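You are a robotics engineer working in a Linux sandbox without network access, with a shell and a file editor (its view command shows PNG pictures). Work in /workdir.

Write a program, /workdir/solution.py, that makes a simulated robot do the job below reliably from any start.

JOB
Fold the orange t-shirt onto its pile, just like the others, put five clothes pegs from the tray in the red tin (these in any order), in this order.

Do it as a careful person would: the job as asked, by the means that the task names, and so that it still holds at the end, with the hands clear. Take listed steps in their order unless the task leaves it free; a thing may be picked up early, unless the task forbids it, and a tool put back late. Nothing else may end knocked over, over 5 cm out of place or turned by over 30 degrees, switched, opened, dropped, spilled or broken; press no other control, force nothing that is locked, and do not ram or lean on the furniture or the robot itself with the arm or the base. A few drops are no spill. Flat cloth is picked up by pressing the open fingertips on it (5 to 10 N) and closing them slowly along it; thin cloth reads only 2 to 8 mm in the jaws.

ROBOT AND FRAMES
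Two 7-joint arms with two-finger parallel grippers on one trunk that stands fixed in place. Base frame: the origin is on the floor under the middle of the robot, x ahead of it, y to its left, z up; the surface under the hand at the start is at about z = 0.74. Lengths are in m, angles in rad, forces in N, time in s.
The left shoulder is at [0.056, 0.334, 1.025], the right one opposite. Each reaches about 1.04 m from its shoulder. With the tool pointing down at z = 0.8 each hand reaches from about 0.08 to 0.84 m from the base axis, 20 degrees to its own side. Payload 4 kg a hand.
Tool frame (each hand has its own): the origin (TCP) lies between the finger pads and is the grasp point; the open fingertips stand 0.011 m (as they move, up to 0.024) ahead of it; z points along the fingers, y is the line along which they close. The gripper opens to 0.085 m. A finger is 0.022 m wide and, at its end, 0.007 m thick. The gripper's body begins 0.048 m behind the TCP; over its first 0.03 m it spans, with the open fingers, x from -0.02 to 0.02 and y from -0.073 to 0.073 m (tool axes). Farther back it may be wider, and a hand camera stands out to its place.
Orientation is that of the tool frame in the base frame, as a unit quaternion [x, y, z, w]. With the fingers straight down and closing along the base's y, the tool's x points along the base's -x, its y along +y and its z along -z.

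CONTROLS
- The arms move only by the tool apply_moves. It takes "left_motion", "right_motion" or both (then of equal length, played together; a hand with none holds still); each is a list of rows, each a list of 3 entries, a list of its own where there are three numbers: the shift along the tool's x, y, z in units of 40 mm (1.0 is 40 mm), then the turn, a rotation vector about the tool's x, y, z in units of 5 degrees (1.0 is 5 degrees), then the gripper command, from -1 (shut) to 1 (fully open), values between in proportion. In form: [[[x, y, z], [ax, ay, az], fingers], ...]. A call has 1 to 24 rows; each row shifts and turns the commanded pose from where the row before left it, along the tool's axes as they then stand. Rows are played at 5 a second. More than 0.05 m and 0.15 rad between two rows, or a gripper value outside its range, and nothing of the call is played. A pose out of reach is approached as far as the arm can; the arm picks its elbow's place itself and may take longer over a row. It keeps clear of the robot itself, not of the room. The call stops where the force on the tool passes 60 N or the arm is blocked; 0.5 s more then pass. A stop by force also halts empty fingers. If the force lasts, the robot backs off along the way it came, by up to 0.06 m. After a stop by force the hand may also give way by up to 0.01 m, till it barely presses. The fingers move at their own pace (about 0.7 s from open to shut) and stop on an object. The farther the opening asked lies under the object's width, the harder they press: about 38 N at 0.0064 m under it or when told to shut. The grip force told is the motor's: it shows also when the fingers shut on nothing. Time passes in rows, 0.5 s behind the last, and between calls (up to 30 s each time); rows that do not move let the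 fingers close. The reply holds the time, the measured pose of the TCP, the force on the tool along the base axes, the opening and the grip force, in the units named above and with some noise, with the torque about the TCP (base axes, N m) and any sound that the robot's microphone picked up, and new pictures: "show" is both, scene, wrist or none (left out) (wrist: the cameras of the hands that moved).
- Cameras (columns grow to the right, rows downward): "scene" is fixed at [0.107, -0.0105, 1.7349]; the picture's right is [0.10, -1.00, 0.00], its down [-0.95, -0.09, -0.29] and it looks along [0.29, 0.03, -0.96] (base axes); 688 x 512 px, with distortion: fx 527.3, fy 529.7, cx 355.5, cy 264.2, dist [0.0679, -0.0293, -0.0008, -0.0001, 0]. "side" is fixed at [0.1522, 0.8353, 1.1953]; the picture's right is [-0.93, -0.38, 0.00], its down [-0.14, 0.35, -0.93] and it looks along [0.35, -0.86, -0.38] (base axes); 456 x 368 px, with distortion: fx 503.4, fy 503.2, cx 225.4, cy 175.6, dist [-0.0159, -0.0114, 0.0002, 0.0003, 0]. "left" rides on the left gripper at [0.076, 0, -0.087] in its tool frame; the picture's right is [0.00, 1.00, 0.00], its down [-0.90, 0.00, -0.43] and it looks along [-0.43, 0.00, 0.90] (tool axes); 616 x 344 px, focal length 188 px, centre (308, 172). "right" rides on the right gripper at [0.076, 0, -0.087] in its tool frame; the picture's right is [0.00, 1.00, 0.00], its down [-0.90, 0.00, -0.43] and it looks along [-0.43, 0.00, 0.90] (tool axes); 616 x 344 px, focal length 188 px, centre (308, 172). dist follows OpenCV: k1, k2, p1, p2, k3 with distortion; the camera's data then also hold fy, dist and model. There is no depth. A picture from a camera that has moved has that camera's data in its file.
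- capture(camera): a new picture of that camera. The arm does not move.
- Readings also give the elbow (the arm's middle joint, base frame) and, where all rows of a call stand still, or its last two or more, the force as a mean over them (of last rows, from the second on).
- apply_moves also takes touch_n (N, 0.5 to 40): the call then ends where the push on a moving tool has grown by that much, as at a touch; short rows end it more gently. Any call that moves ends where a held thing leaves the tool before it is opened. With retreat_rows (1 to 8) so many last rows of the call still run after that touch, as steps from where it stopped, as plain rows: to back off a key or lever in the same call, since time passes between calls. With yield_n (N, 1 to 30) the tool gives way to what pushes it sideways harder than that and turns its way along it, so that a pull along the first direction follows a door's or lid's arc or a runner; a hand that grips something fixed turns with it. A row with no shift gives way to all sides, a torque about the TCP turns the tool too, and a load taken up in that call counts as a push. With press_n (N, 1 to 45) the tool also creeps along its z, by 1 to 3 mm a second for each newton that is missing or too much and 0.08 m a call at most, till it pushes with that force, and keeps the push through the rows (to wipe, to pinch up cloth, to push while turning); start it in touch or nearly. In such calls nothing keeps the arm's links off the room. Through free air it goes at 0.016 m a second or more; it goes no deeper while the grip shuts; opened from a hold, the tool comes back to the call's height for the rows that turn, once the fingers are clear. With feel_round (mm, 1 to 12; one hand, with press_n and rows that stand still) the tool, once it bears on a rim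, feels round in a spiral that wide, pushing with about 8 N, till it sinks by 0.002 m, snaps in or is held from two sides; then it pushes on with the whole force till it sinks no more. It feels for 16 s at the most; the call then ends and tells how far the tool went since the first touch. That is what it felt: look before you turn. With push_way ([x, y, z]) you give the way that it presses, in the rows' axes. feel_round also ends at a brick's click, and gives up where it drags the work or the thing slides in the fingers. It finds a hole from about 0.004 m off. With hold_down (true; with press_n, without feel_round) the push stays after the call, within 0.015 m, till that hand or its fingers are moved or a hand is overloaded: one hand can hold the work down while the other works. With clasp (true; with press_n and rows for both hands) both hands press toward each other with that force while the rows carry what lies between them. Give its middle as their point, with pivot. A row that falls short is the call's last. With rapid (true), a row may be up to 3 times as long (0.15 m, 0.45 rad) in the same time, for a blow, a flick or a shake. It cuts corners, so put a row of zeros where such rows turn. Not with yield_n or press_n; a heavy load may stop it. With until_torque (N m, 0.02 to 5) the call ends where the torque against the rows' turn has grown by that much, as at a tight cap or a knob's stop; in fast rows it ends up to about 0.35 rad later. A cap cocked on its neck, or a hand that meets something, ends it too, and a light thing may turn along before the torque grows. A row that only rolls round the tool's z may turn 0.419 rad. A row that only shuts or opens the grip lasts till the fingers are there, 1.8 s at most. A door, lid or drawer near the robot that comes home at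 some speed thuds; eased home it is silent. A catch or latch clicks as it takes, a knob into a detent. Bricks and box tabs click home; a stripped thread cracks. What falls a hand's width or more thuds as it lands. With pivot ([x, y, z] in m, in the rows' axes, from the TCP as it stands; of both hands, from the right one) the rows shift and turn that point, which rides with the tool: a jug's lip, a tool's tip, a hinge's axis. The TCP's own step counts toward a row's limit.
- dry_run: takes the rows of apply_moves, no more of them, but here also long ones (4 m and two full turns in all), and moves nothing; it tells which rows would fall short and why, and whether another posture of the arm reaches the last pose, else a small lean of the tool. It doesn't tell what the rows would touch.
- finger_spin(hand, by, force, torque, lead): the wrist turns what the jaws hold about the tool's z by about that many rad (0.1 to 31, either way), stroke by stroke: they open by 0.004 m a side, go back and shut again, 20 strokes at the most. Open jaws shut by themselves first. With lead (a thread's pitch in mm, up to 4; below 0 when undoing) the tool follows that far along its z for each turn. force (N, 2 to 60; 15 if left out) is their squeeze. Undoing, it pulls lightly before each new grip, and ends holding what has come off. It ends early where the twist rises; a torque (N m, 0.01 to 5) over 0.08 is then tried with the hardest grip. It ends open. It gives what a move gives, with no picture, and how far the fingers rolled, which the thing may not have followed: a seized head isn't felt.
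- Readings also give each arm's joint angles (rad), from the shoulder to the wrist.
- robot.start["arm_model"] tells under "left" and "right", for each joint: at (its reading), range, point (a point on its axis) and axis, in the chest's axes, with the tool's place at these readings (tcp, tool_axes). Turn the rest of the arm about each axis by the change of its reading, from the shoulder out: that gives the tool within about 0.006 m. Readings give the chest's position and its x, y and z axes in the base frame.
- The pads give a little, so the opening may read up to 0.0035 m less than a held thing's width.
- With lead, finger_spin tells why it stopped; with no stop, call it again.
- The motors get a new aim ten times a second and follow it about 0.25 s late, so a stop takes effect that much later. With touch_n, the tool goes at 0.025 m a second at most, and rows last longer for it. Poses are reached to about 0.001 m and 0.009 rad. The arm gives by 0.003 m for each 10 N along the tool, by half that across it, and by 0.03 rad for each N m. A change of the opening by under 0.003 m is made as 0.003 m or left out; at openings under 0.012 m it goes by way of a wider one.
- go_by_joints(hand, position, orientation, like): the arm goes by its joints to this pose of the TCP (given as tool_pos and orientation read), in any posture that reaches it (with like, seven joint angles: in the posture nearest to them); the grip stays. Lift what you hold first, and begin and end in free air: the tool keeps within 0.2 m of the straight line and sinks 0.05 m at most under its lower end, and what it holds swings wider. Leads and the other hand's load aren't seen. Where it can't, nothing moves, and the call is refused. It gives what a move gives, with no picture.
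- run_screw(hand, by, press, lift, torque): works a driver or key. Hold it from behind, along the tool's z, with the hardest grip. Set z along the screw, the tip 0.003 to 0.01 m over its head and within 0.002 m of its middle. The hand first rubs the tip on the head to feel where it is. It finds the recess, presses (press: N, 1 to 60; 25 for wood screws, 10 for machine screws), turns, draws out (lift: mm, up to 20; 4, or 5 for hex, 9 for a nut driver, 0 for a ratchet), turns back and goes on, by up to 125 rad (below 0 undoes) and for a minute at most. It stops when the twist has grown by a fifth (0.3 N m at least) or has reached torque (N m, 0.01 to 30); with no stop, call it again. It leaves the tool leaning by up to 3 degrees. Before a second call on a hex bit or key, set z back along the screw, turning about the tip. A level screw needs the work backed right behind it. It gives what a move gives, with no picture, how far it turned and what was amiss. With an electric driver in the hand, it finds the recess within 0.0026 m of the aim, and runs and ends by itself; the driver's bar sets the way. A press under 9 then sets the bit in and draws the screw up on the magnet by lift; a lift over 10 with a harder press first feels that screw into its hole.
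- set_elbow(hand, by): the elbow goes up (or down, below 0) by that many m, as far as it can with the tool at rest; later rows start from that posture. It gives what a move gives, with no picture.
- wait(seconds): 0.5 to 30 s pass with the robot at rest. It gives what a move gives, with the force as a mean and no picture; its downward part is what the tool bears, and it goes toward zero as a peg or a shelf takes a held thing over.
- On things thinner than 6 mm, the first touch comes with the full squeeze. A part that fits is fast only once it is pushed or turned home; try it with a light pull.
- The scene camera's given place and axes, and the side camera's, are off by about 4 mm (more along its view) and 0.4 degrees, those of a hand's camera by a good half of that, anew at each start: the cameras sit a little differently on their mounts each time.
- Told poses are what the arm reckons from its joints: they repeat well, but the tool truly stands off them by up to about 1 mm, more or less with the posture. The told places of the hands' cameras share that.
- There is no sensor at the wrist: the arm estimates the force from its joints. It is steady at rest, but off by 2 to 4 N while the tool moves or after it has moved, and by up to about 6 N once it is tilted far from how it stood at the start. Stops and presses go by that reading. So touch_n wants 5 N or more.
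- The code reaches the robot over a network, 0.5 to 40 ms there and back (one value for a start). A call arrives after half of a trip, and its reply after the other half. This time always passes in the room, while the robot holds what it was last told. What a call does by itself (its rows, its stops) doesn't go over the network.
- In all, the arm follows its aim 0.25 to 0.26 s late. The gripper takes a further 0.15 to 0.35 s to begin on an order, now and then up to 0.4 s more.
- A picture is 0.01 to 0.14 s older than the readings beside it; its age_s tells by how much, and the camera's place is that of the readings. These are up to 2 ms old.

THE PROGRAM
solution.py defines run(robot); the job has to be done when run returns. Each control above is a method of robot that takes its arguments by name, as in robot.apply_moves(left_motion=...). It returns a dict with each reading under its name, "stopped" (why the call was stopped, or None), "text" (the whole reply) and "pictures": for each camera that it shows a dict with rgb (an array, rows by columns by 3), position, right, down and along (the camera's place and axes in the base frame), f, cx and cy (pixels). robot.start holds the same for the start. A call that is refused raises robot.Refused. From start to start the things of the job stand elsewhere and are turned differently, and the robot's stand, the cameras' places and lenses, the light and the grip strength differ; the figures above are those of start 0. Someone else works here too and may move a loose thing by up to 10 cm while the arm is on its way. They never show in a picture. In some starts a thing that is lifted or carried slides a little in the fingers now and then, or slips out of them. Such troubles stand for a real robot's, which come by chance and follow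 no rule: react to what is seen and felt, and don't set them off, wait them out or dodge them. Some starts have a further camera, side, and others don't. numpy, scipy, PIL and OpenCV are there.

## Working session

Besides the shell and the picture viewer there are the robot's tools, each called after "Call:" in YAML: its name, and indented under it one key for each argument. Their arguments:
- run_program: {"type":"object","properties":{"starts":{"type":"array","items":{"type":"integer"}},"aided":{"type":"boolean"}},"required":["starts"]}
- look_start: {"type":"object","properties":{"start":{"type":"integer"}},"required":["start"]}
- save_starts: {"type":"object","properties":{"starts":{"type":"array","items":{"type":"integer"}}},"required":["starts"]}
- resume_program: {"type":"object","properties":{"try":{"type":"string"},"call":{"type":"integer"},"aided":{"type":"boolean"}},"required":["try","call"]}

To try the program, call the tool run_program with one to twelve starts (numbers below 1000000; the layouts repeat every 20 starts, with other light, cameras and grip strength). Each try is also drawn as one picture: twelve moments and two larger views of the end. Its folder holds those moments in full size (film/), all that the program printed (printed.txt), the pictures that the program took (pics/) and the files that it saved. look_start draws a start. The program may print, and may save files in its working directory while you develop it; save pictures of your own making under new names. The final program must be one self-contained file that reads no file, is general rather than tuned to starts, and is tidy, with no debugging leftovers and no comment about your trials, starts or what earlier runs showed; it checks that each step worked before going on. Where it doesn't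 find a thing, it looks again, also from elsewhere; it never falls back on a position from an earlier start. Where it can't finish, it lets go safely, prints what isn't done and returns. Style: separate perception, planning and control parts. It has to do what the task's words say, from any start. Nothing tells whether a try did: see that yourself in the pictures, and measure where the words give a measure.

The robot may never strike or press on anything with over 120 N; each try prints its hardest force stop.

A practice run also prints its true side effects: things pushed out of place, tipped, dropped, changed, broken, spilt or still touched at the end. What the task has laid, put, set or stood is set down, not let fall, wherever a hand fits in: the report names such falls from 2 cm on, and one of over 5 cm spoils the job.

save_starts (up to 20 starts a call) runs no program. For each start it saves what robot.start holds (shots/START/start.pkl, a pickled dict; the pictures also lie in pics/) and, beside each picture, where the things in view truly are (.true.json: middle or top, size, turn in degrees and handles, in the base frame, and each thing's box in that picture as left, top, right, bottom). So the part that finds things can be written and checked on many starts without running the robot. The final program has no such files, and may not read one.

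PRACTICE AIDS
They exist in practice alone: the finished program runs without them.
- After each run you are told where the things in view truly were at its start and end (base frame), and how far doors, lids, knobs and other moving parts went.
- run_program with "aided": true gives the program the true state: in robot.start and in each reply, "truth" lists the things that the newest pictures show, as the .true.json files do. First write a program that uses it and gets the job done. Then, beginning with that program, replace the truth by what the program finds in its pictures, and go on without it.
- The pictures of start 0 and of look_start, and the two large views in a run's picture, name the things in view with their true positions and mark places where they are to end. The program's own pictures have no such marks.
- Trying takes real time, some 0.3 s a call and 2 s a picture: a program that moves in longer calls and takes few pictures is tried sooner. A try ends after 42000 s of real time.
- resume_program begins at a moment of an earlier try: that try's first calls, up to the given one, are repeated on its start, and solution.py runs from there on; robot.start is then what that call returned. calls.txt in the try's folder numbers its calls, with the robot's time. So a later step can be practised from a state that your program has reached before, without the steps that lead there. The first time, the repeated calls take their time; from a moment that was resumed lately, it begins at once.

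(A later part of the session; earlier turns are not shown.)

View /tmp/a.jpg

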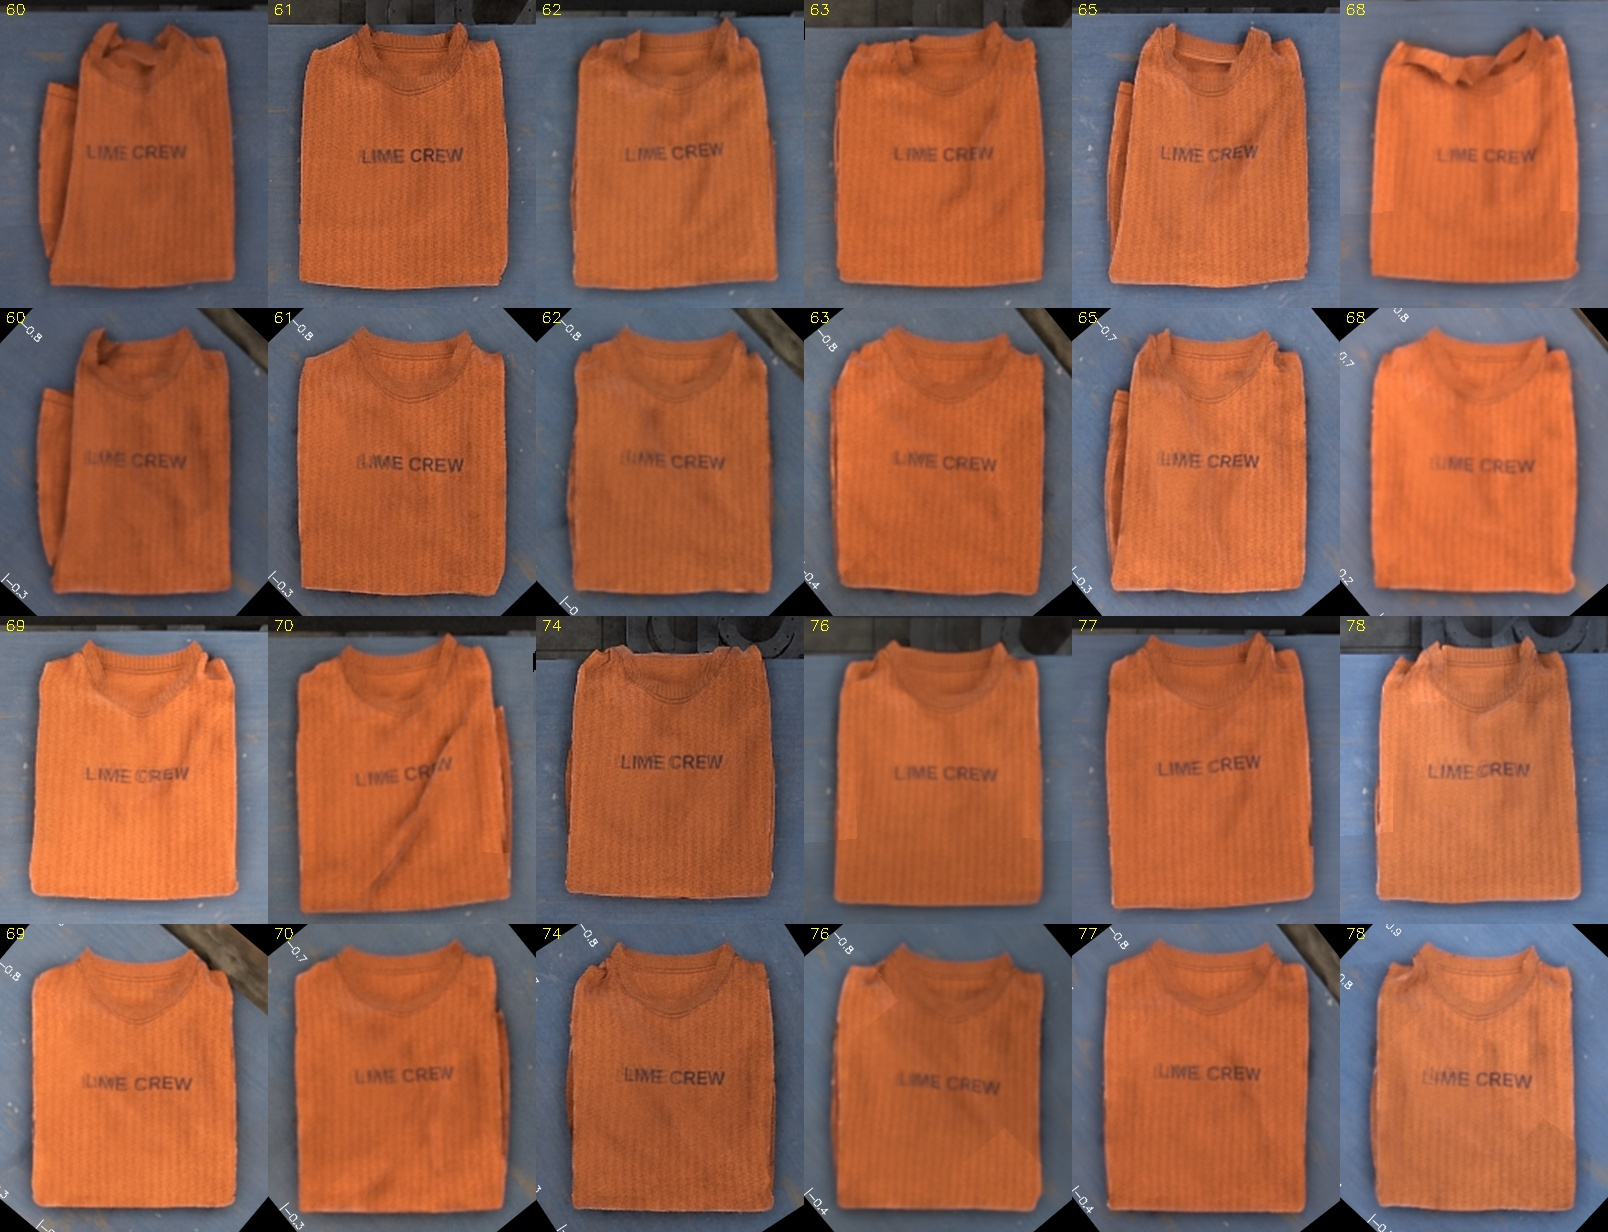

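View /tmp/b.jpg

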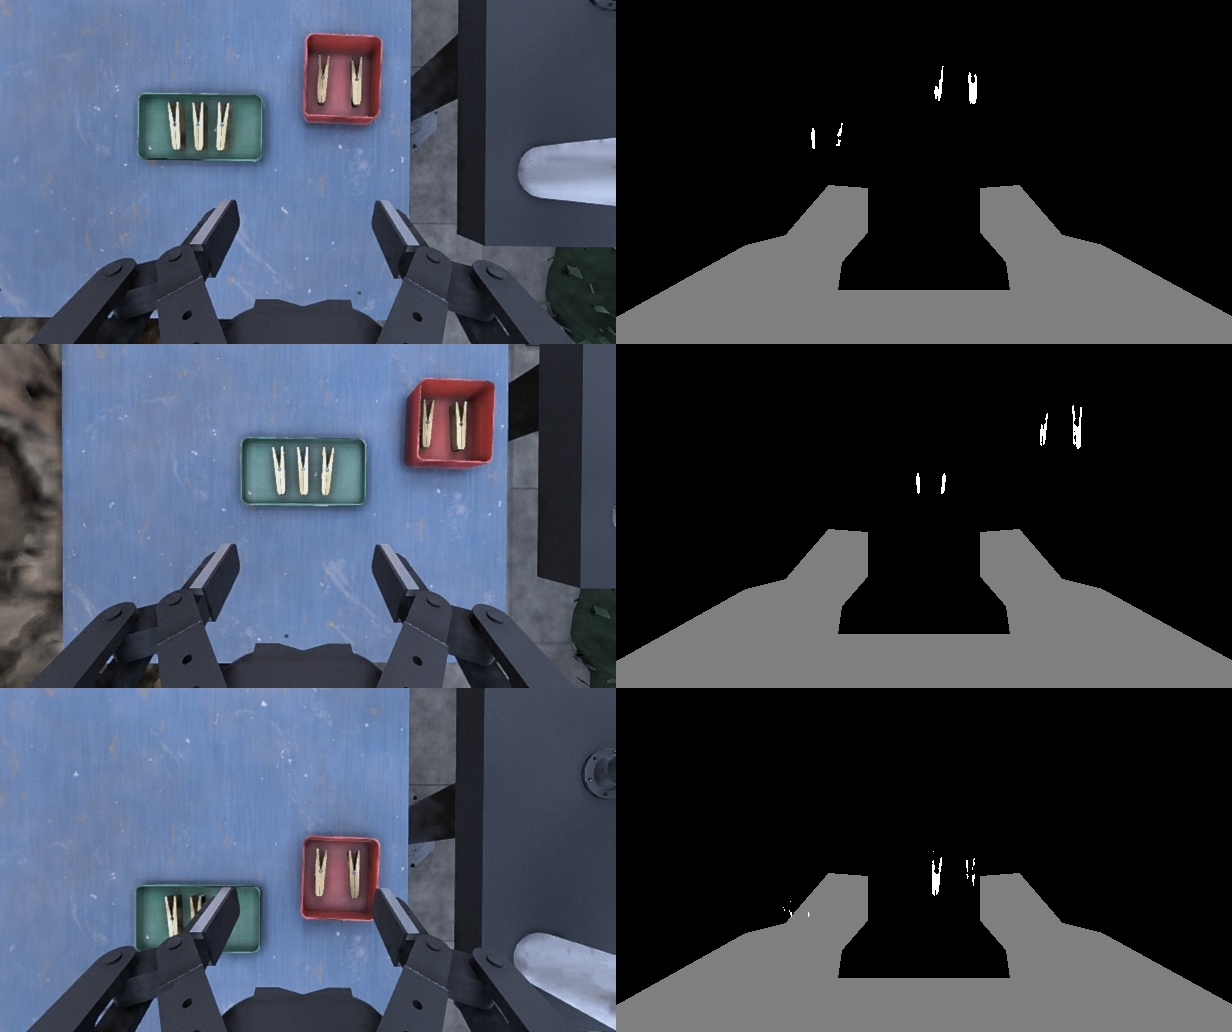

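```bash
cd /workdir; ls; wc -l src/*; cat src/a_head.py src/b_see.py
```

```text
__pycache__
dev
log.txt
pics
runs
shots
solution.py
src
start0
   73 src/a_head.py
  187 src/b_see.py
  302 src/c_plan.py
  147 src/d_ctl.py
  243 src/e_job.py
  952 total
"""Fold the orange t-shirt onto its pile, then put the five clothes pegs from the tray in the red tin."""
from contextlib import suppress
from dataclasses import dataclass, replace
from itertools import product

import cv2
import numpy as np
from scipy import ndimage
from scipy.spatial.transform import Rotation

HANDS = ('left', 'right')
UP = np.array([0., 0., 1.])
TABLE = 0.74        # height of the work surface
WIDE = 0.085        # widest opening of a gripper
TIP = 0.024         # the shut fingertips, ahead of the TCP
LAYER = 0.0035      # what one ply of loose cloth adds to a stack


class Failed(Exception):
    """A step could not be completed."""


# ======================================================================== geometry

def heading(deg):
    return np.array([np.cos(np.radians(deg)), np.sin(np.radians(deg)), 0.])


def azimuth(v):
    return np.degrees(np.arctan2(v[1], v[0]))


def wrap(deg, period=360.):
    return (deg + period / 2) % period - period / 2


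def apart(a, b):
    """The distance between two points, seen from above."""
    return np.hypot(a[0] - b[0], a[1] - b[1])


def turn(axis, deg):
    return Rotation.from_rotvec(np.radians(deg) * np.asarray(axis) / np.linalg.norm(axis)).as_matrix()


def raised(point, z):
    return np.array([point[0], point[1], z])


def tool_axes(facing, lean=0., toward=None):
    """Fingers down, camera on the side `facing`; then the fingers lean to `toward` (or to `facing`)."""
    x = heading(facing)
    upright = np.column_stack([x, np.cross(x, UP), -UP])
    return turn(np.cross(heading(facing if toward is None else toward), UP), lean) @ upright


@dataclass
class Frame:
    """A frame on the table: u runs along `yaw`, v to the left of it."""
    origin: np.ndarray
    yaw: float

    def at(self, u, v, z=TABLE):
        return raised(self.origin + u * heading(self.yaw) + v * heading(self.yaw + 90), z)

    def local(self, points):
        offset = np.asarray(points)[..., :2] - self.origin[:2]
        return offset @ heading(self.yaw)[:2], offset @ heading(self.yaw + 90)[:2]

    def turned_near(self, yaw, period):
        """The same frame of a thing that looks alike after each turn by `period`, with its u near to `yaw`."""
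        return Frame(self.origin, yaw + wrap(self.yaw - yaw, period))


# ======================================================================== perception

def project(picture, points):
    """Pixel coordinates of base-frame points in a hand camera's picture."""
    ray = points - np.asarray(picture['position'])
    depth = np.maximum(ray @ picture['along'], 1e-6)
    return (picture['f'] * (ray @ picture['right']) / depth + picture['cx'] - .5,
            picture['f'] * (ray @ picture['down']) / depth + picture['cy'] - .5)


def colours(picture):
    """Hue (degrees, -180 to 180), saturation, value and warmth (red against blue) of each pixel."""
    rgb = cv2.GaussianBlur(picture['rgb'].astype(np.float32) / 255, (0, 0), .6)
    hue, saturation, value = cv2.split(cv2.cvtColor(rgb, cv2.COLOR_RGB2HSV))
    return wrap(hue), saturation, value, (rgb[..., 0] - rgb[..., 2]) / (rgb[..., 0] + rgb[..., 2] + .02)


def grown(mask, pixels):
    return ndimage.binary_dilation(mask, iterations=pixels)


def own_gripper(picture, wide_open=True):
    """The part of a hand camera's picture that its own gripper covers, wide open or at any opening."""
    inner = [(0, .63), (.46, .63), (.44, .48), (.3, .32), (.3, .09)] if wide_open else [(0, .07)]
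    half = np.array([*inner, (.51, .07), (.74, .34), (.95, .39), (1.7, .8), (1.7, 1), (0, 1)])
    mask = np.zeros(picture['rgb'].shape[:2], np.uint8)
    for side in (1, -1):
        corners = half * (side, 1) * picture['f'] + (picture['cx'], picture['cy'])
        cv2.fillPoly(mask, [corners.astype(np.int32)], 1)
    return mask > 0


def orange_pixels(picture):
    hue, saturation, value, warmth = colours(picture)
    core = ndimage.binary_opening((hue > 11) & (hue < 34) & (saturation > .48) & (value > .3))
    return grown(core, 2) & (warmth > .2) & (hue > 7)


class TopView:
    """The orange cloth on a level plane, merged from pictures."""
    STEP = .002
    X = np.arange(.05, 1.25, STEP)
    Y = np.arange(-1.15, .55, STEP)

    def __init__(self, pictures, z):
        self.grid = np.stack(np.broadcast_arrays(self.X[:, None], self.Y[None, :], z), axis=-1)
        votes, weights = 0., 0.
        for picture in pictures:
            column, row = (a.astype(np.float32) for a in project(picture, self.grid))
            orange = orange_pixels(picture)
            hidden = own_gripper(picture) & ~orange
            ray = self.grid - np.asarray(picture['position'])
            weight = cv2.remap((~hidden).astype(np.float32), column, row, cv2.INTER_LINEAR) > .99
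            weight = weight * (ray[..., 2] / np.sum(ray ** 2, axis=-1)) ** 4
            votes = votes + weight * cv2.remap(orange.astype(np.float32), column, row, cv2.INTER_LINEAR)
            weights = weights + weight
        self.seen = weights > 0
        self.cloth = ndimage.binary_fill_holes(votes > .5 * weights)

    def pieces(self):
        """The outline of each piece of cloth, largest first; pieces that barely touch are told apart."""
        cores, count = ndimage.label(ndimage.distance_transform_edt(self.cloth) * self.STEP > .05)
        distance, nearest = ndimage.distance_transform_edt(cores == 0, return_indices=True)
        labels = cores[tuple(nearest)] * (self.cloth & (distance * self.STEP < .1))
        pieces = []
        for k in range(1, count + 1):
            parts, _ = ndimage.label(ndimage.binary_opening(labels == k, iterations=2))
            mask = parts == parts[cores == k][0]
            cells = max(cv2.findContours(mask.astype(np.uint8), cv2.RETR_EXTERNAL, cv2.CHAIN_APPROX_NONE)[0], key=len)
            border = cells[:, 0, 1], cells[:, 0, 0]
            pieces.append(Outline(self.grid[border], mask.sum() * self.STEP ** 2, grown(~self.seen, 3)[border].mean()))
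        return sorted(pieces, key=lambda piece: -piece.area)


class Outline:
    """The border of a piece of cloth, in a frame at its middle that is square to its straight edges."""

    def __init__(self, border, area, hidden):
        self.border, self.area, self.hidden = border, area, hidden
        chords = np.roll(border, -20, axis=0) - np.roll(border, 20, axis=0)
        slopes = np.degrees(np.arctan2(chords[:, 1], chords[:, 0]))
        yaw = max(np.arange(-45., 45.), key=lambda a: np.exp(-(wrap(slopes - a, 90) / 4) ** 2).sum())
        off = wrap(slopes - yaw, 90)
        self.square_to(yaw + off[np.abs(off) < 7].mean())

    def square_to(self, yaw):
        rough = Frame(self.border.mean(0), yaw)
        u, v = rough.local(self.border)
        self.within(Frame(rough.at((u.min() + u.max()) / 2, (v.min() + v.max()) / 2), yaw))

    def within(self, frame):
        """Measure in this frame from now on."""
        self.frame, (self.u, self.v) = frame, frame.local(self.border)
        self.length, self.width = np.ptp(self.u), np.ptp(self.v)
        return self

    def side(self, sign, u, reach=.01):
        """The v of the left (+1) or right (-1) edge at u."""
        return sign * np.max(sign * self.v[np.abs(self.u - u) < reach], initial=0.)

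    def end(self, sign, v, reach=.01):
        """The u of the far (+1) or near (-1) edge at v."""
        return sign * np.max(sign * self.u[np.abs(self.v - v) < reach], initial=0.)

    def flank(self, sign, first=-.4, last=.4):
        """The typical v of the left (+1) or right (-1) edge, between two fractions of the length."""
        return np.median([self.side(sign, f * self.length) for f in np.linspace(first, last, 15)])

    def extreme(self, deg):
        """The (u, v) of the outermost point in the direction deg of the own frame."""
        outermost = np.argsort(self.u * heading(deg)[0] + self.v * heading(deg)[1])[-3:]
        return self.u[outermost].mean(), self.v[outermost].mean()

    def overhang(self, other):
        """How far this outline stands out beyond the other's bounds."""
        u, v = other.frame.local(self.border)
        return max(np.abs(u).max() - other.length / 2, np.abs(v).max() - other.width / 2)


@dataclass(frozen=True)
class Kind:
    """A kind of box-shaped thing: its size and the height of its top."""
    length: float
    width: float
    top: float

    def covers(self, frame, points):
        u, v = frame.local(points)
        return (np.abs(u) < self.length / 2) & (np.abs(v) < self.width / 2)


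PEG = Kind(.078, .014, TABLE + .019)
TIN = Kind(.13, .12, TABLE + .045)


def peg_evidence(picture):
    """+1 where a picture shows bare wood, 0 where the gripper hides the table, else -1."""
    hue, saturation, value, _ = colours(picture)
    gripper = own_gripper(picture)
    wood = (hue > 28) & (hue < 66) & (saturation > .13) & (saturation < .52) & (value > 1.1 * np.median(value[~gripper]))
    return np.where(wood, 1., np.where(gripper, 0., -1.))


def tin_evidence(picture):
    """+1 where a picture shows red, 0 where fingers or pegs may hide it, else -1."""
    hue, saturation, value, _ = colours(picture)
    red = (hue > -16) & (hue < 10) & (saturation > .3) & (value > .15)
    covered = own_gripper(picture, wide_open=False) | (peg_evidence(picture) > 0)
    return np.where(red, 1., np.where(covered, 0., -1.))


def find_boxes(picture, evidence, kind, middle, reach):
    """Frames of the things of a kind within reach of a point, best first.

    A thing scores 1 where the evidence is for it all along the inside of its border, and against it outside.
    """
    step, band = max(.001, reach / 150), .006
    offsets = np.arange(-reach - kind.length / 2, reach + kind.length / 2, step)
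    grid = np.stack(np.broadcast_arrays(middle[0] + offsets[:, None], middle[1] + offsets[None, :], kind.top), axis=-1)
    plan = cv2.remap(evidence.astype(np.float32), *(a.astype(np.float32) for a in project(picture, grid)), cv2.INTER_LINEAR)
    cells = step * np.arange(-int(.8 * kind.length / step), int(.8 * kind.length / step) + 1)
    cells = np.stack(np.meshgrid(cells, cells, indexing='ij'), axis=-1)
    score, yaw = np.full(plan.shape, -1.), np.zeros(plan.shape)
    for angle in np.arange(-90, 90, 3):
        u, v = Frame(np.zeros(3), angle).local(cells)
        outside = np.maximum(np.abs(u) - kind.length / 2, np.abs(v) - kind.width / 2) / band
        weights = -np.sin(np.pi * np.clip(outside / 1.5, -1, 1))
        weights /= 2 * np.where(weights > 0, weights[weights > 0].sum(), -weights[weights < 0].sum())
        match = cv2.filter2D(plan, -1, weights.astype(np.float32), borderType=cv2.BORDER_CONSTANT)
        yaw[match > score], score = angle, np.maximum(score, match)
    found = []
    while score.max() > .42:
        cell = np.unravel_index(score.argmax(), score.shape)
        found.append(Frame(raised(grid[cell], TABLE), yaw[cell]))
        u, v = found[-1].local(grid)
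        alike = np.abs(wrap(yaw - found[-1].yaw, 180)) < 40
        score[(np.abs(u) < np.where(alike, .8 * kind.length, kind.width)) & (np.abs(v) < kind.width)] = -1
    return found


def find_pegs(picture, middle, reach):
    return find_boxes(picture, peg_evidence(picture), PEG, middle, reach)


def find_tin(picture, middle, reach):
    return next(iter(find_boxes(picture, tin_evidence(picture), TIN, middle, reach)), None)
```

```bash
cd /workdir; cat src/c_plan.py src/d_ctl.py
```

```text
# ======================================================================== planning

class Arm:
    """One arm's kinematics: what it reaches, and in which posture."""
    HAND = .3335                # wrist to fingertips
    NEAR, FAR = .29, .715       # comfortable distances from shoulder to wrist
    SPAN = .96                  # how far out from the shoulder the fingers still work on the table

    def __init__(self, start, hand):
        model, chest = start['arm_model'][hand], np.array(start['chest position'])
        self.angles, self.limits = np.array(model['at']), np.array(model['range'])
        self.points, self.tcp = np.array(model['point']) + chest, np.array(model['tcp']) + chest
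        self.axes = np.array(model['axis']) / np.linalg.norm(model['axis'], axis=1, keepdims=True)
        self.tool = Rotation.from_matrix(np.array(model['tool_axes']).T).as_matrix()
        self.shoulder = raised(self.points[0], self.points[1, 2])

    def forward(self, angles):
        rotation, shift, points, axes = np.eye(3), np.zeros(3), [], []
        for point, axis, change in zip(self.points, self.axes, angles - self.angles):
            points.append(rotation @ point + shift)
            axes.append(rotation @ axis)
            step = Rotation.from_rotvec(axis * change).as_matrix()
            rotation, shift = rotation @ step, shift + rotation @ (point - step @ point)
        return rotation @ self.tcp + shift, rotation @ self.tool, np.array(points), np.array(axes)

    def posture(self, position, tool):
        """Joint angles for a pose of the TCP, with the elbow up and the wrist untwisted."""
        angles = np.array([0, .3, 0, 1.5, 0, 1.2, 0])
        for _ in range(60):
            at, now, points, axes = self.forward(angles)
            error = np.r_[position - at, .3 * Rotation.from_matrix(tool @ now.T).as_rotvec()]
            jacobian = np.vstack([np.cross(axes, at - points).T, .3 * axes.T])
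            step = jacobian.T @ np.linalg.solve(jacobian @ jacobian.T + 1e-3 * np.eye(6), error)
            angles = np.clip(angles + step * min(1, .3 / (np.abs(step).max() + 1e-9)), *self.limits.T)
        return angles

    def radius(self, point):
        return apart(point, self.shoulder)

    def bearing(self, point):
        return azimuth(point - self.shoulder)

    def reaches(self, tip, tool):
        return self.NEAR <= np.linalg.norm(tip - self.HAND * tool[:, 2] - self.shoulder) <= self.FAR

    def leaning(self, tip, facing, wish=0., toward=None):
        """Tool axes that reach the tip, with the lean nearest to the wish."""
        for lean in sorted(np.arange(-30., 56.), key=lambda a: abs(a - wish)):
            if self.reaches(tip, tool_axes(facing, lean, toward)):
                return tool_axes(facing, lean, toward)
        raise Failed('%s is out of reach' % np.round(tip, 2))

    def reaching(self, tip, facing, wish=0., toward=None):
        """The same, leaning in the plane of the arm."""
        return self.leaning(tip, facing, wish, self.bearing(tip) if toward is None else toward)


@dataclass
class Way:
    """A waypoint of the fingertips; what is left out stays as it is."""
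    tip: np.ndarray = None
    tool: np.ndarray = None
    opening: float = None

    def backed(self, distance):
        return replace(self, tip=self.tip - distance * self.tool[:, 2])


def clearance(tool, opening):
    """How far the point TIP lies over the lowest edge of the fingers."""
    return tool[2, 2] * .013 * (opening / WIDE) ** 2.3 + .011 * abs(tool[2, 0]) + (opening / 2 + .007) * abs(tool[2, 1])


def skimming(tip, tool, opening):
    """The waypoint at which the lowest edge of the fingers is as high as `tip`."""
    return Way(tip + UP * clearance(tool, opening), tool)


@dataclass
class Pinch:
    """One finger pins the cloth at `anchor`; the other starts off its edge and sweeps the edge up to it."""
    anchor: np.ndarray
    outward: float      # azimuth from the pinning finger to the sweeping one
    tool: np.ndarray
    opening: float
    plies: int

    def way(self, opening, height=0.):
        """The hand at this opening, with its fingertips that far over the squeezed cloth."""
        rise = clearance(self.tool, opening) + .001 * self.plies + height
        return Way(self.anchor + heading(self.outward) * opening / 2 + UP * rise, self.tool, opening)

    def deeper(self):
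        return replace(self, anchor=self.anchor - heading(self.outward) * .012, opening=self.opening + .008)


@dataclass
class Carry:
    """For each hand: where it takes the cloth, its way, and the stroke that smooths the pinch out."""
    pinches: dict
    ways: dict
    strokes: dict

    def reached(self, tip_of):
        """The number of the waypoint that the hands are nearest to."""
        return int(np.argmin(np.sum([[np.linalg.norm(way.tip - tip_of(hand)) for way in ways]
                                     for hand, ways in self.ways.items()], axis=0)))

    def part(self, *limits):
        return {hand: ways[slice(*limits)] for hand, ways in self.ways.items()}


def arch(start, end, height, steps=8):
    """Points on half an ellipse."""
    return [start + (end - start) * (1 - np.cos(a)) / 2 + UP * height * np.sin(a)
            for a in np.linspace(0, np.pi, steps + 1)[1:]]


BITE = .035     # how far in from its edge flat cloth is pinned
AJAR = .035     # the opening at which cloth is let go
P = dict(lift=.2, low=.1, yaw=70, tilt=15, lean=35, bend=.035, spread=0.)


def plan_side_fold(arms, shirt, sign, edge):
    """Fold in the hem corner and the sleeve of the left (+1) or right (-1) side, if they lie beyond v = edge."""
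    frame, fold = shirt.frame, Carry({}, {}, {})
    hem_v = shirt.flank(sign, -.42, -.3) - sign * .015
    hem = frame.at(shirt.end(-1, hem_v - sign * .02, .02) + BITE, hem_v)
    cuff = frame.at(*shirt.extreme(sign * 80)) - heading(frame.yaw + sign * 92) * (BITE + .006)
    near_hand, far_hand = HANDS if arms['right'].radius(cuff) < Arm.SPAN else HANDS[::-1]
    own_side = 1 if near_hand == 'left' else -1
    for hand, anchor, facing, lean, outward, slack, plies, stroke in (
            (near_hand, hem, -90 * own_side, 0 if sign == own_side else 45, 180, .024, 3.5, .06),
            (far_hand, cuff, sign * 20, 0, sign * 110, .012, 5 - 2 * sign, .05)):
        arm, facing, (u, v) = arms[hand], frame.yaw + facing, frame.local(anchor)
        if sign * (v - edge) < .04 or (anchor is cuff and u < 0):
            continue
        fold.pinches[hand] = Pinch(anchor, frame.yaw + outward, arm.leaning(anchor, facing, lean), .05, 2)
        line, height = edge + sign * slack, TABLE + plies * LAYER
        tips = arch(anchor + UP * .005, frame.at(u, 2 * line - v, height + .005), .6 * abs(v - line))
        tips.append(frame.at(u, 2 * line - v - sign * stroke, height))
        ways = [skimming(tip, arm.reaching(tip, facing, lean, facing if lean else None), AJAR) for tip in tips]
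        fold.ways[hand], fold.strokes[hand] = ways[:-1], ways[-1:]
    return fold


def shoulder_points(strip):
    """Where the strip is pinned for the cross fold: just inside its two shoulder corners."""
    return {hand: strip.frame.at(*strip.extreme(sign * 50)) - heading(strip.frame.yaw + sign * 45) * (BITE + .01)
            for hand, sign in zip(HANDS, (1, -1))}


def plan_draw_nearer(arms, strip):
    """Slide the strip toward the robot till both hands reach its shoulders; None if they do already."""
    frame, points = strip.frame, shoulder_points(strip)
    for distance in np.arange(0, .15, .005):
        if all(arms[hand].reaches(points[hand] - heading(frame.yaw) * distance, tool_axes(frame.yaw - sign * 45, 54))
               for hand, sign in zip(HANDS, (1, -1))):
            break
    if distance == 0:
        return None
    start = frame.at(.07 + distance / 2 - strip.length / 2, 0)
    press = Pinch(start, 0, arms['left'].leaning(start, -90, 15), 0., 2).way(0, .003)
    return [press, replace(press, tip=press.tip - heading(frame.yaw) * (distance + .015))]


def plan_cross_fold(arms, strip, length):
    """Lay the collar end over the hem, so that the upper half gets this length.

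    Lifting the shoulders first draws the strip away from the table's edge; the hands then turn on their way,
    so that the collar lands flat.
    """
    lift, low, bend = P['lift'], P['low'], P['bend']
    drawn = .1 * (lift / .24) ** 1.5
    frame, fold = strip.frame, Carry({}, {}, {})
    for (hand, anchor), sign in zip(shoulder_points(strip).items(), (1, -1)):
        arm, facing, (u, v) = arms[hand], frame.yaw - sign * 45, frame.local(anchor)
        pinch = fold.pinches[hand] = Pinch(anchor, facing + sign * 90, arm.leaning(anchor, facing), .05, 4)
        travel = 2 * (length + bend - (strip.length / 2 - u)) - drawn
        steps = [(0, .025), (0, lift / 2), (0, lift),
                 *((f * (travel - .07), lift - (lift - low) * f ** 2) for f in np.linspace(.1, 1, 10)),
                 (travel - .025, .8 * low), (travel, 6 * LAYER)]
        fold.ways[hand] = []
        for along, up in steps:
            tip = frame.at(u - along, v + sign * P['spread'] * along / travel, TABLE + up)
            tools = (turn(heading(now), sign * P['tilt'] * share) @ tool_axes(now, lean)
                     for share in np.linspace(min(1, along / .3), 0, 21)
                     for now in [facing - sign * P['yaw'] * share] for lean in np.arange(P['lean'], 56.))
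            fold.ways[hand].append(skimming(tip, next((tool for tool in tools if arm.reaches(tip, tool)), pinch.tool), AJAR))
    return fold


@dataclass
class Packet:
    """The folded shirt: its frame lies at its middle, with u toward the collar."""
    frame: Frame
    length: float
    width: float

    @classmethod
    def measured(cls, outline, yaw, length):
        """The packet of this length whose collar points roughly to `yaw`, placed by its fold and its flanks."""
        outline.square_to(outline.frame.turned_near(yaw, 90).yaw)
        left, right = outline.flank(1, -.4, .25), outline.flank(-1, -.4, .25)
        fold = np.median([outline.end(-1, v) for v in np.linspace(right + .02, left - .02, 9)])
        return cls(Frame(outline.frame.at(fold + length / 2, (left + right) / 2), outline.frame.yaw), length, left - right)


@dataclass
class Pile:
    outline: Outline
    top: float

    def covers(self, points):
        return Kind(self.outline.length, self.outline.width, self.top).covers(self.outline.frame, points)

    def surface(self, point):
        """The height of what lies under a point: the pile or the table."""
        return self.top if self.covers(point) else TABLE

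    def staging(self):
        """Where the packet waits: off the far left corner, half turned toward the pile."""
        return Frame(self.outline.frame.at(.3, .325), self.outline.frame.yaw + 48)


class Tow:
    """The packet is drawn by a corner of its fold, and then follows the hand as a trailer follows a car."""
    BITE, OPENING, INSET = .04, .062, .028
    HELD = .025         # from the fold to the jaws that hold it
    TRAIL = .24         # from the held corner to the axle, the point that never moves sideways

    def __init__(self, arm, packet, goal, pile):
        self.arm, self.pile, self.shape = arm, pile, Kind(packet.length, packet.width, TABLE)
        self.hitch = np.array([self.HELD - packet.length / 2, self.INSET - packet.width / 2])
        self.skew = azimuth(self.hitch)
        self.axle = self.hitch - self.TRAIL * heading(self.skew)[:2]
        self.frames = self.course(packet.frame, goal)

    def course(self, first, last):
        """The packet's frames along a gentle curve that swings little to the left."""
        start, end = first.at(*self.axle), last.at(*self.axle)
        t, curves = np.linspace(0, 1, 200)[:, None], []
        for lead, tail in product(apart(start, end) * np.linspace(.15, 1.2, 15), repeat=2):
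            second, third = start + lead * heading(first.yaw + self.skew), end - tail * heading(last.yaw + self.skew)
            points = (1 - t) ** 3 * start + 3 * t * (1 - t) * ((1 - t) * second + t * third) + t ** 3 * end
            steps = np.gradient(points, axis=0, edge_order=2)
            headings = np.unwrap(np.arctan2(steps[:, 1], steps[:, 0]))
            bends, runs = np.abs(np.gradient(headings)), np.linalg.norm(steps, axis=1)
            cost = np.max(bends / runs) + 100 * points[:, 1].max()
            curves.append((cost, points, np.degrees(headings) - self.skew, np.cumsum(runs + self.TRAIL * bends)))
        _, points, yaws, progress = min(curves, key=lambda curve: curve[0])
        stations = np.searchsorted(progress, np.linspace(0, progress[-1], 2 + int(progress[-1] / .023)))
        return [Frame(Frame(points[i], yaws[i]).at(*-self.axle), yaws[i]) for i in stations]

    def progress(self, view):
        """The number of the frame at which a top view shows the packet."""
        evidence = np.where(view.cloth, 1, -1) * view.seen * ~self.pile.covers(view.grid)
        return int(np.argmax([evidence[self.shape.covers(frame, view.grid)].sum() for frame in self.frames]))

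    def carry(self, passed):
        """The rest of the tow, once so many of its frames are passed."""
        frames, pile = self.frames[passed:], self.pile
        anchor = frames[0].at(self.hitch[0] - self.HELD + self.BITE, self.hitch[1])
        anchor = raised(anchor, pile.surface(anchor))
        pinch = Pinch(anchor, frames[0].yaw + 180, self.arm.leaning(anchor, frames[0].yaw - 90), self.OPENING, 8)
        landing, ways = pile.surface(frames[-1].origin), []
        for frame in frames:
            tip = frame.at(*self.hitch, landing + (.017 if frame is frames[-1] else .025 if landing == TABLE else .035))
            ways.append(skimming(tip, self.arm.reaching(tip, frame.yaw - 90), 0.))
        stroke = Way(ways[-1].tip - heading(frames[-1].yaw) * .03 + UP * .006, opening=.05)
        return Carry({'right': pinch}, {'right': ways}, {'right': [stroke]})


PEG_OPENING = .028
HOVER = TIN.top + .016      # fingertips and a held peg clear the tin at this height
OVERLOOK = HOVER + .08      # from here the camera sees all of the tin past the fingers
SLOTS = ((-.029, 0), (.029, 0), (0, 0), (-.018, 90), (.018, 90))    # three abreast and two across them


def plan_hover(arm, place, height=HOVER):
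    """The fingers over a peg's place, closing across it."""
    return Way(raised(place.origin, height), arm.reaching(raised(place.origin, TABLE), place.yaw))


def plan_slot(tin, number):
    """Where the next peg is to lie in the tin, when so many are in it."""
    aside, across = SLOTS[number]
    row = Frame(tin.origin, tin.turned_near(-75, 90).yaw + across)
    return Frame(row.at(0, aside), row.yaw)


def plan_view(arm, point, height, facing=0., slant=0.):
    """The hand's camera at this height over a point, looking down or slanting toward `facing`."""
    camera = raised(point, height)
    for lean in sorted(np.arange(-20., 60.), key=lambda a: abs(a - 25 - slant)):
        tool = tool_axes(facing, lean)
        tip = camera - tool @ (.076, 0, -.087 - TIP)
        if arm.reaches(tip, tool):
            return Way(tip, tool, WIDE)
    raise Failed('no view of %s' % np.round(point, 2))



# ======================================================================== control

class Hands:
    """Moves the two hands along waypoints and takes their pictures."""
    ROW = .2    # seconds

    def __init__(self, robot):
        self.robot, self.state = robot, robot.start
        self.arms = {hand: Arm(robot.start, hand) for hand in HANDS}
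        self.opening = {hand: WIDE for hand in HANDS}

    def tool(self, hand):
        return Rotation.from_quat(self.state[hand + '_orientation']).as_matrix()

    def tip(self, hand):
        return np.array(self.state[hand + '_tool_pos']) + TIP * self.tool(hand)[:, 2]

    def width(self, hand):
        return self.state[hand + '_width']

    def holds(self, hand):
        return self.opening[hand] == 0 and self.width(hand) > .0012

    def picture(self, hand):
        return self.robot.capture(camera=hand)['pictures'][hand]

    def _rows(self, hand, path):
        position, tool, rows = np.array(self.state[hand + '_tool_pos']), self.tool(hand), []
        for way in path:
            target = way.tip - TIP * way.tool[:, 2]
            rows.append([(tool.T @ (target - position) / .04).tolist(),
                         (Rotation.from_matrix(tool.T @ way.tool).as_rotvec(degrees=True) / 5).tolist(),
                         float(np.clip(2 * way.opening / WIDE - 1, -1, 1))])
            position, tool = target, way.tool
        return rows

    def _sample(self, ways, speed, spin=.6):
        """Cut waypoints into rows; the hands pass their waypoints together."""
        now = {hand: Way(self.tip(hand), self.tool(hand), self.opening[hand]) for hand in ways}
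        rows = []
        for stage in zip(*ways.values()):
            goals = {hand: replace(now[hand], **{k: v for k, v in vars(way).items() if v is not None})
                     for hand, way in zip(ways, stage)}
            turns = {hand: Rotation.from_matrix(now[hand].tool.T @ goals[hand].tool).as_rotvec() for hand in ways}
            seconds = max(max(np.linalg.norm(goals[hand].tip - now[hand].tip) / speed,
                              np.linalg.norm(turns[hand]) / spin) for hand in ways)
            for f in np.linspace(0, 1, max(1, int(np.ceil(seconds / self.ROW - .11))) + 1)[1:]:
                rows.append({hand: Way(now[hand].tip * (1 - f) + goals[hand].tip * f,
                                       now[hand].tool @ Rotation.from_rotvec(turns[hand] * f).as_matrix(),
                                       goals[hand].opening) for hand in ways})
            now = goals
        return rows

    def move(self, ways, speed=.2, **options):
        """Play each hand's waypoints; returns whether they were played to their end.

        The motion ends early at a touch that was asked for, if a load is lost, or if an arm keeps falling short.
        """
        rows, loaded = self._sample(ways, speed), [hand for hand in ways if self.holds(hand)]
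        for _ in range(len(rows) // 24 + 6):
            count, began = int(np.ceil(len(rows) / np.ceil(len(rows) / 24))), self.state['t']
            motions = {hand + '_motion': self._rows(hand, [row[hand] for row in rows[:count]]) for hand in ways}
            self.state = self.robot.apply_moves(**motions, **options)
            misses = [sum(np.linalg.norm(row[hand].tip - self.tip(hand)) for hand in ways) for row in rows[:count]]
            if self.state['t'] - began < count * self.ROW + .4 or misses[-1] > .04:     # the call ended early
                count -= int(np.argmin(misses[::-1]))
            self.opening.update({hand: rows[count - 1][hand].opening for hand in ways})
            if any(self.opening[hand] == 0 and not self.holds(hand) for hand in loaded):
                return False
            if self.state['stopped'] and 'touch_n' in options:
                return False
            if self.state['stopped']:
                raise Failed('an arm was stopped: %s' % self.state['stopped'])
            rows = self._sample({hand: [row[hand] for row in rows[count:]] for hand in ways}, speed)
            if not rows:
                return True
        return False

    def untwist(self, hand, way):
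        """If the arm is far from its natural posture for a pose in free air, take it there by its joints."""
        position = way.tip - TIP * way.tool[:, 2]
        natural = self.arms[hand].posture(position, way.tool)
        if np.abs(natural - self.state[hand + '_joint angles']).max() > 1.2:
            with suppress(self.robot.Refused):
                self.state = self.robot.go_by_joints(hand=hand, position=position.tolist(), like=natural.tolist(),
                                                     orientation=Rotation.from_matrix(way.tool).as_quat().tolist())

    def travel(self, ways):
        """Take each hand to a pose in free air, and leave its arm untwisted there."""
        self.move({hand: [way] for hand, way in ways.items()})
        for hand, way in ways.items():
            self.untwist(hand, way)

    def rise(self, hand, z):
        self.move({hand: [Way(raised(self.tip(hand), z))]}, speed=.12)

    def grip(self, hand, opening):
        self.move({hand: [Way(opening=opening)]})

    def touch_down(self, hand, lowest=TABLE):
        """Lower the hand till it touches something; returns the height of its fingertips."""
        self.move({hand: [Way(raised(self.tip(hand), lowest))]}, speed=.05, touch_n=6)
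        return self.tip(hand)[2]

    def _pushing_down(self, hands, force):
        down = -sum(self.tool(hand)[2] for hand in hands)
        return dict(press_n=force, push_way=(down / np.linalg.norm(down)).tolist())

    def pinch(self, pinches):
        """Press the open fingers on the cloth and close them along it."""
        self.move({hand: [p.way(p.opening, .03).backed(.08), p.way(p.opening, .03), p.way(p.opening, .003)]
                   for hand, p in pinches.items()})
        steps = int(max(p.opening for p in pinches.values()) / .0055)
        shares = [1, 1, 1, *np.linspace(1, 0, steps + 1)[1:], 0]
        self.move({hand: [p.way(p.opening * share, .003) for share in shares] for hand, p in pinches.items()},
                  **self._pushing_down(pinches, 7))

    def lift_off(self, hands):
        self.move({hand: [Way(self.tip(hand) + UP * .03, self.tool(hand)).backed(back) for back in (.01, .08)]
                   for hand in hands})

    def let_go(self, hands, strokes=None):
        """Open the fingers, stroke the pinched cloth flat if asked to, and lift off."""
        opening = [Way(opening=AJAR), Way(), Way(), Way()]
        self.move({hand: opening + (strokes[hand] if strokes else []) for hand in hands}, speed=.15)
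        self.lift_off(hands)

    def shove(self, hand, ways, force):
        """Press the fingers on the cloth and take it along."""
        first = ways[0]
        above = replace(first, tip=first.tip + UP * .04)
        self.move({hand: [above.backed(.07), above, first]})
        self.move({hand: [Way()] * 4}, **self._pushing_down([hand], force))
        sunk = (self.tip(hand) - first.tip) * UP
        self.move({hand: [replace(way, tip=way.tip + sunk) for way in ways[1:]]}, .12, **self._pushing_down([hand], force))
        self.lift_off([hand])

    def withdraw(self):
        """Set down whatever is held, and take both hands up."""
        for hand in HANDS:
            with suppress(Failed, self.robot.Refused):
                if self.holds(hand):
                    self.touch_down(hand)
                    self.grip(hand, PEG_OPENING)
                self.rise(hand, max(self.tip(hand)[2], TABLE + .2))
```

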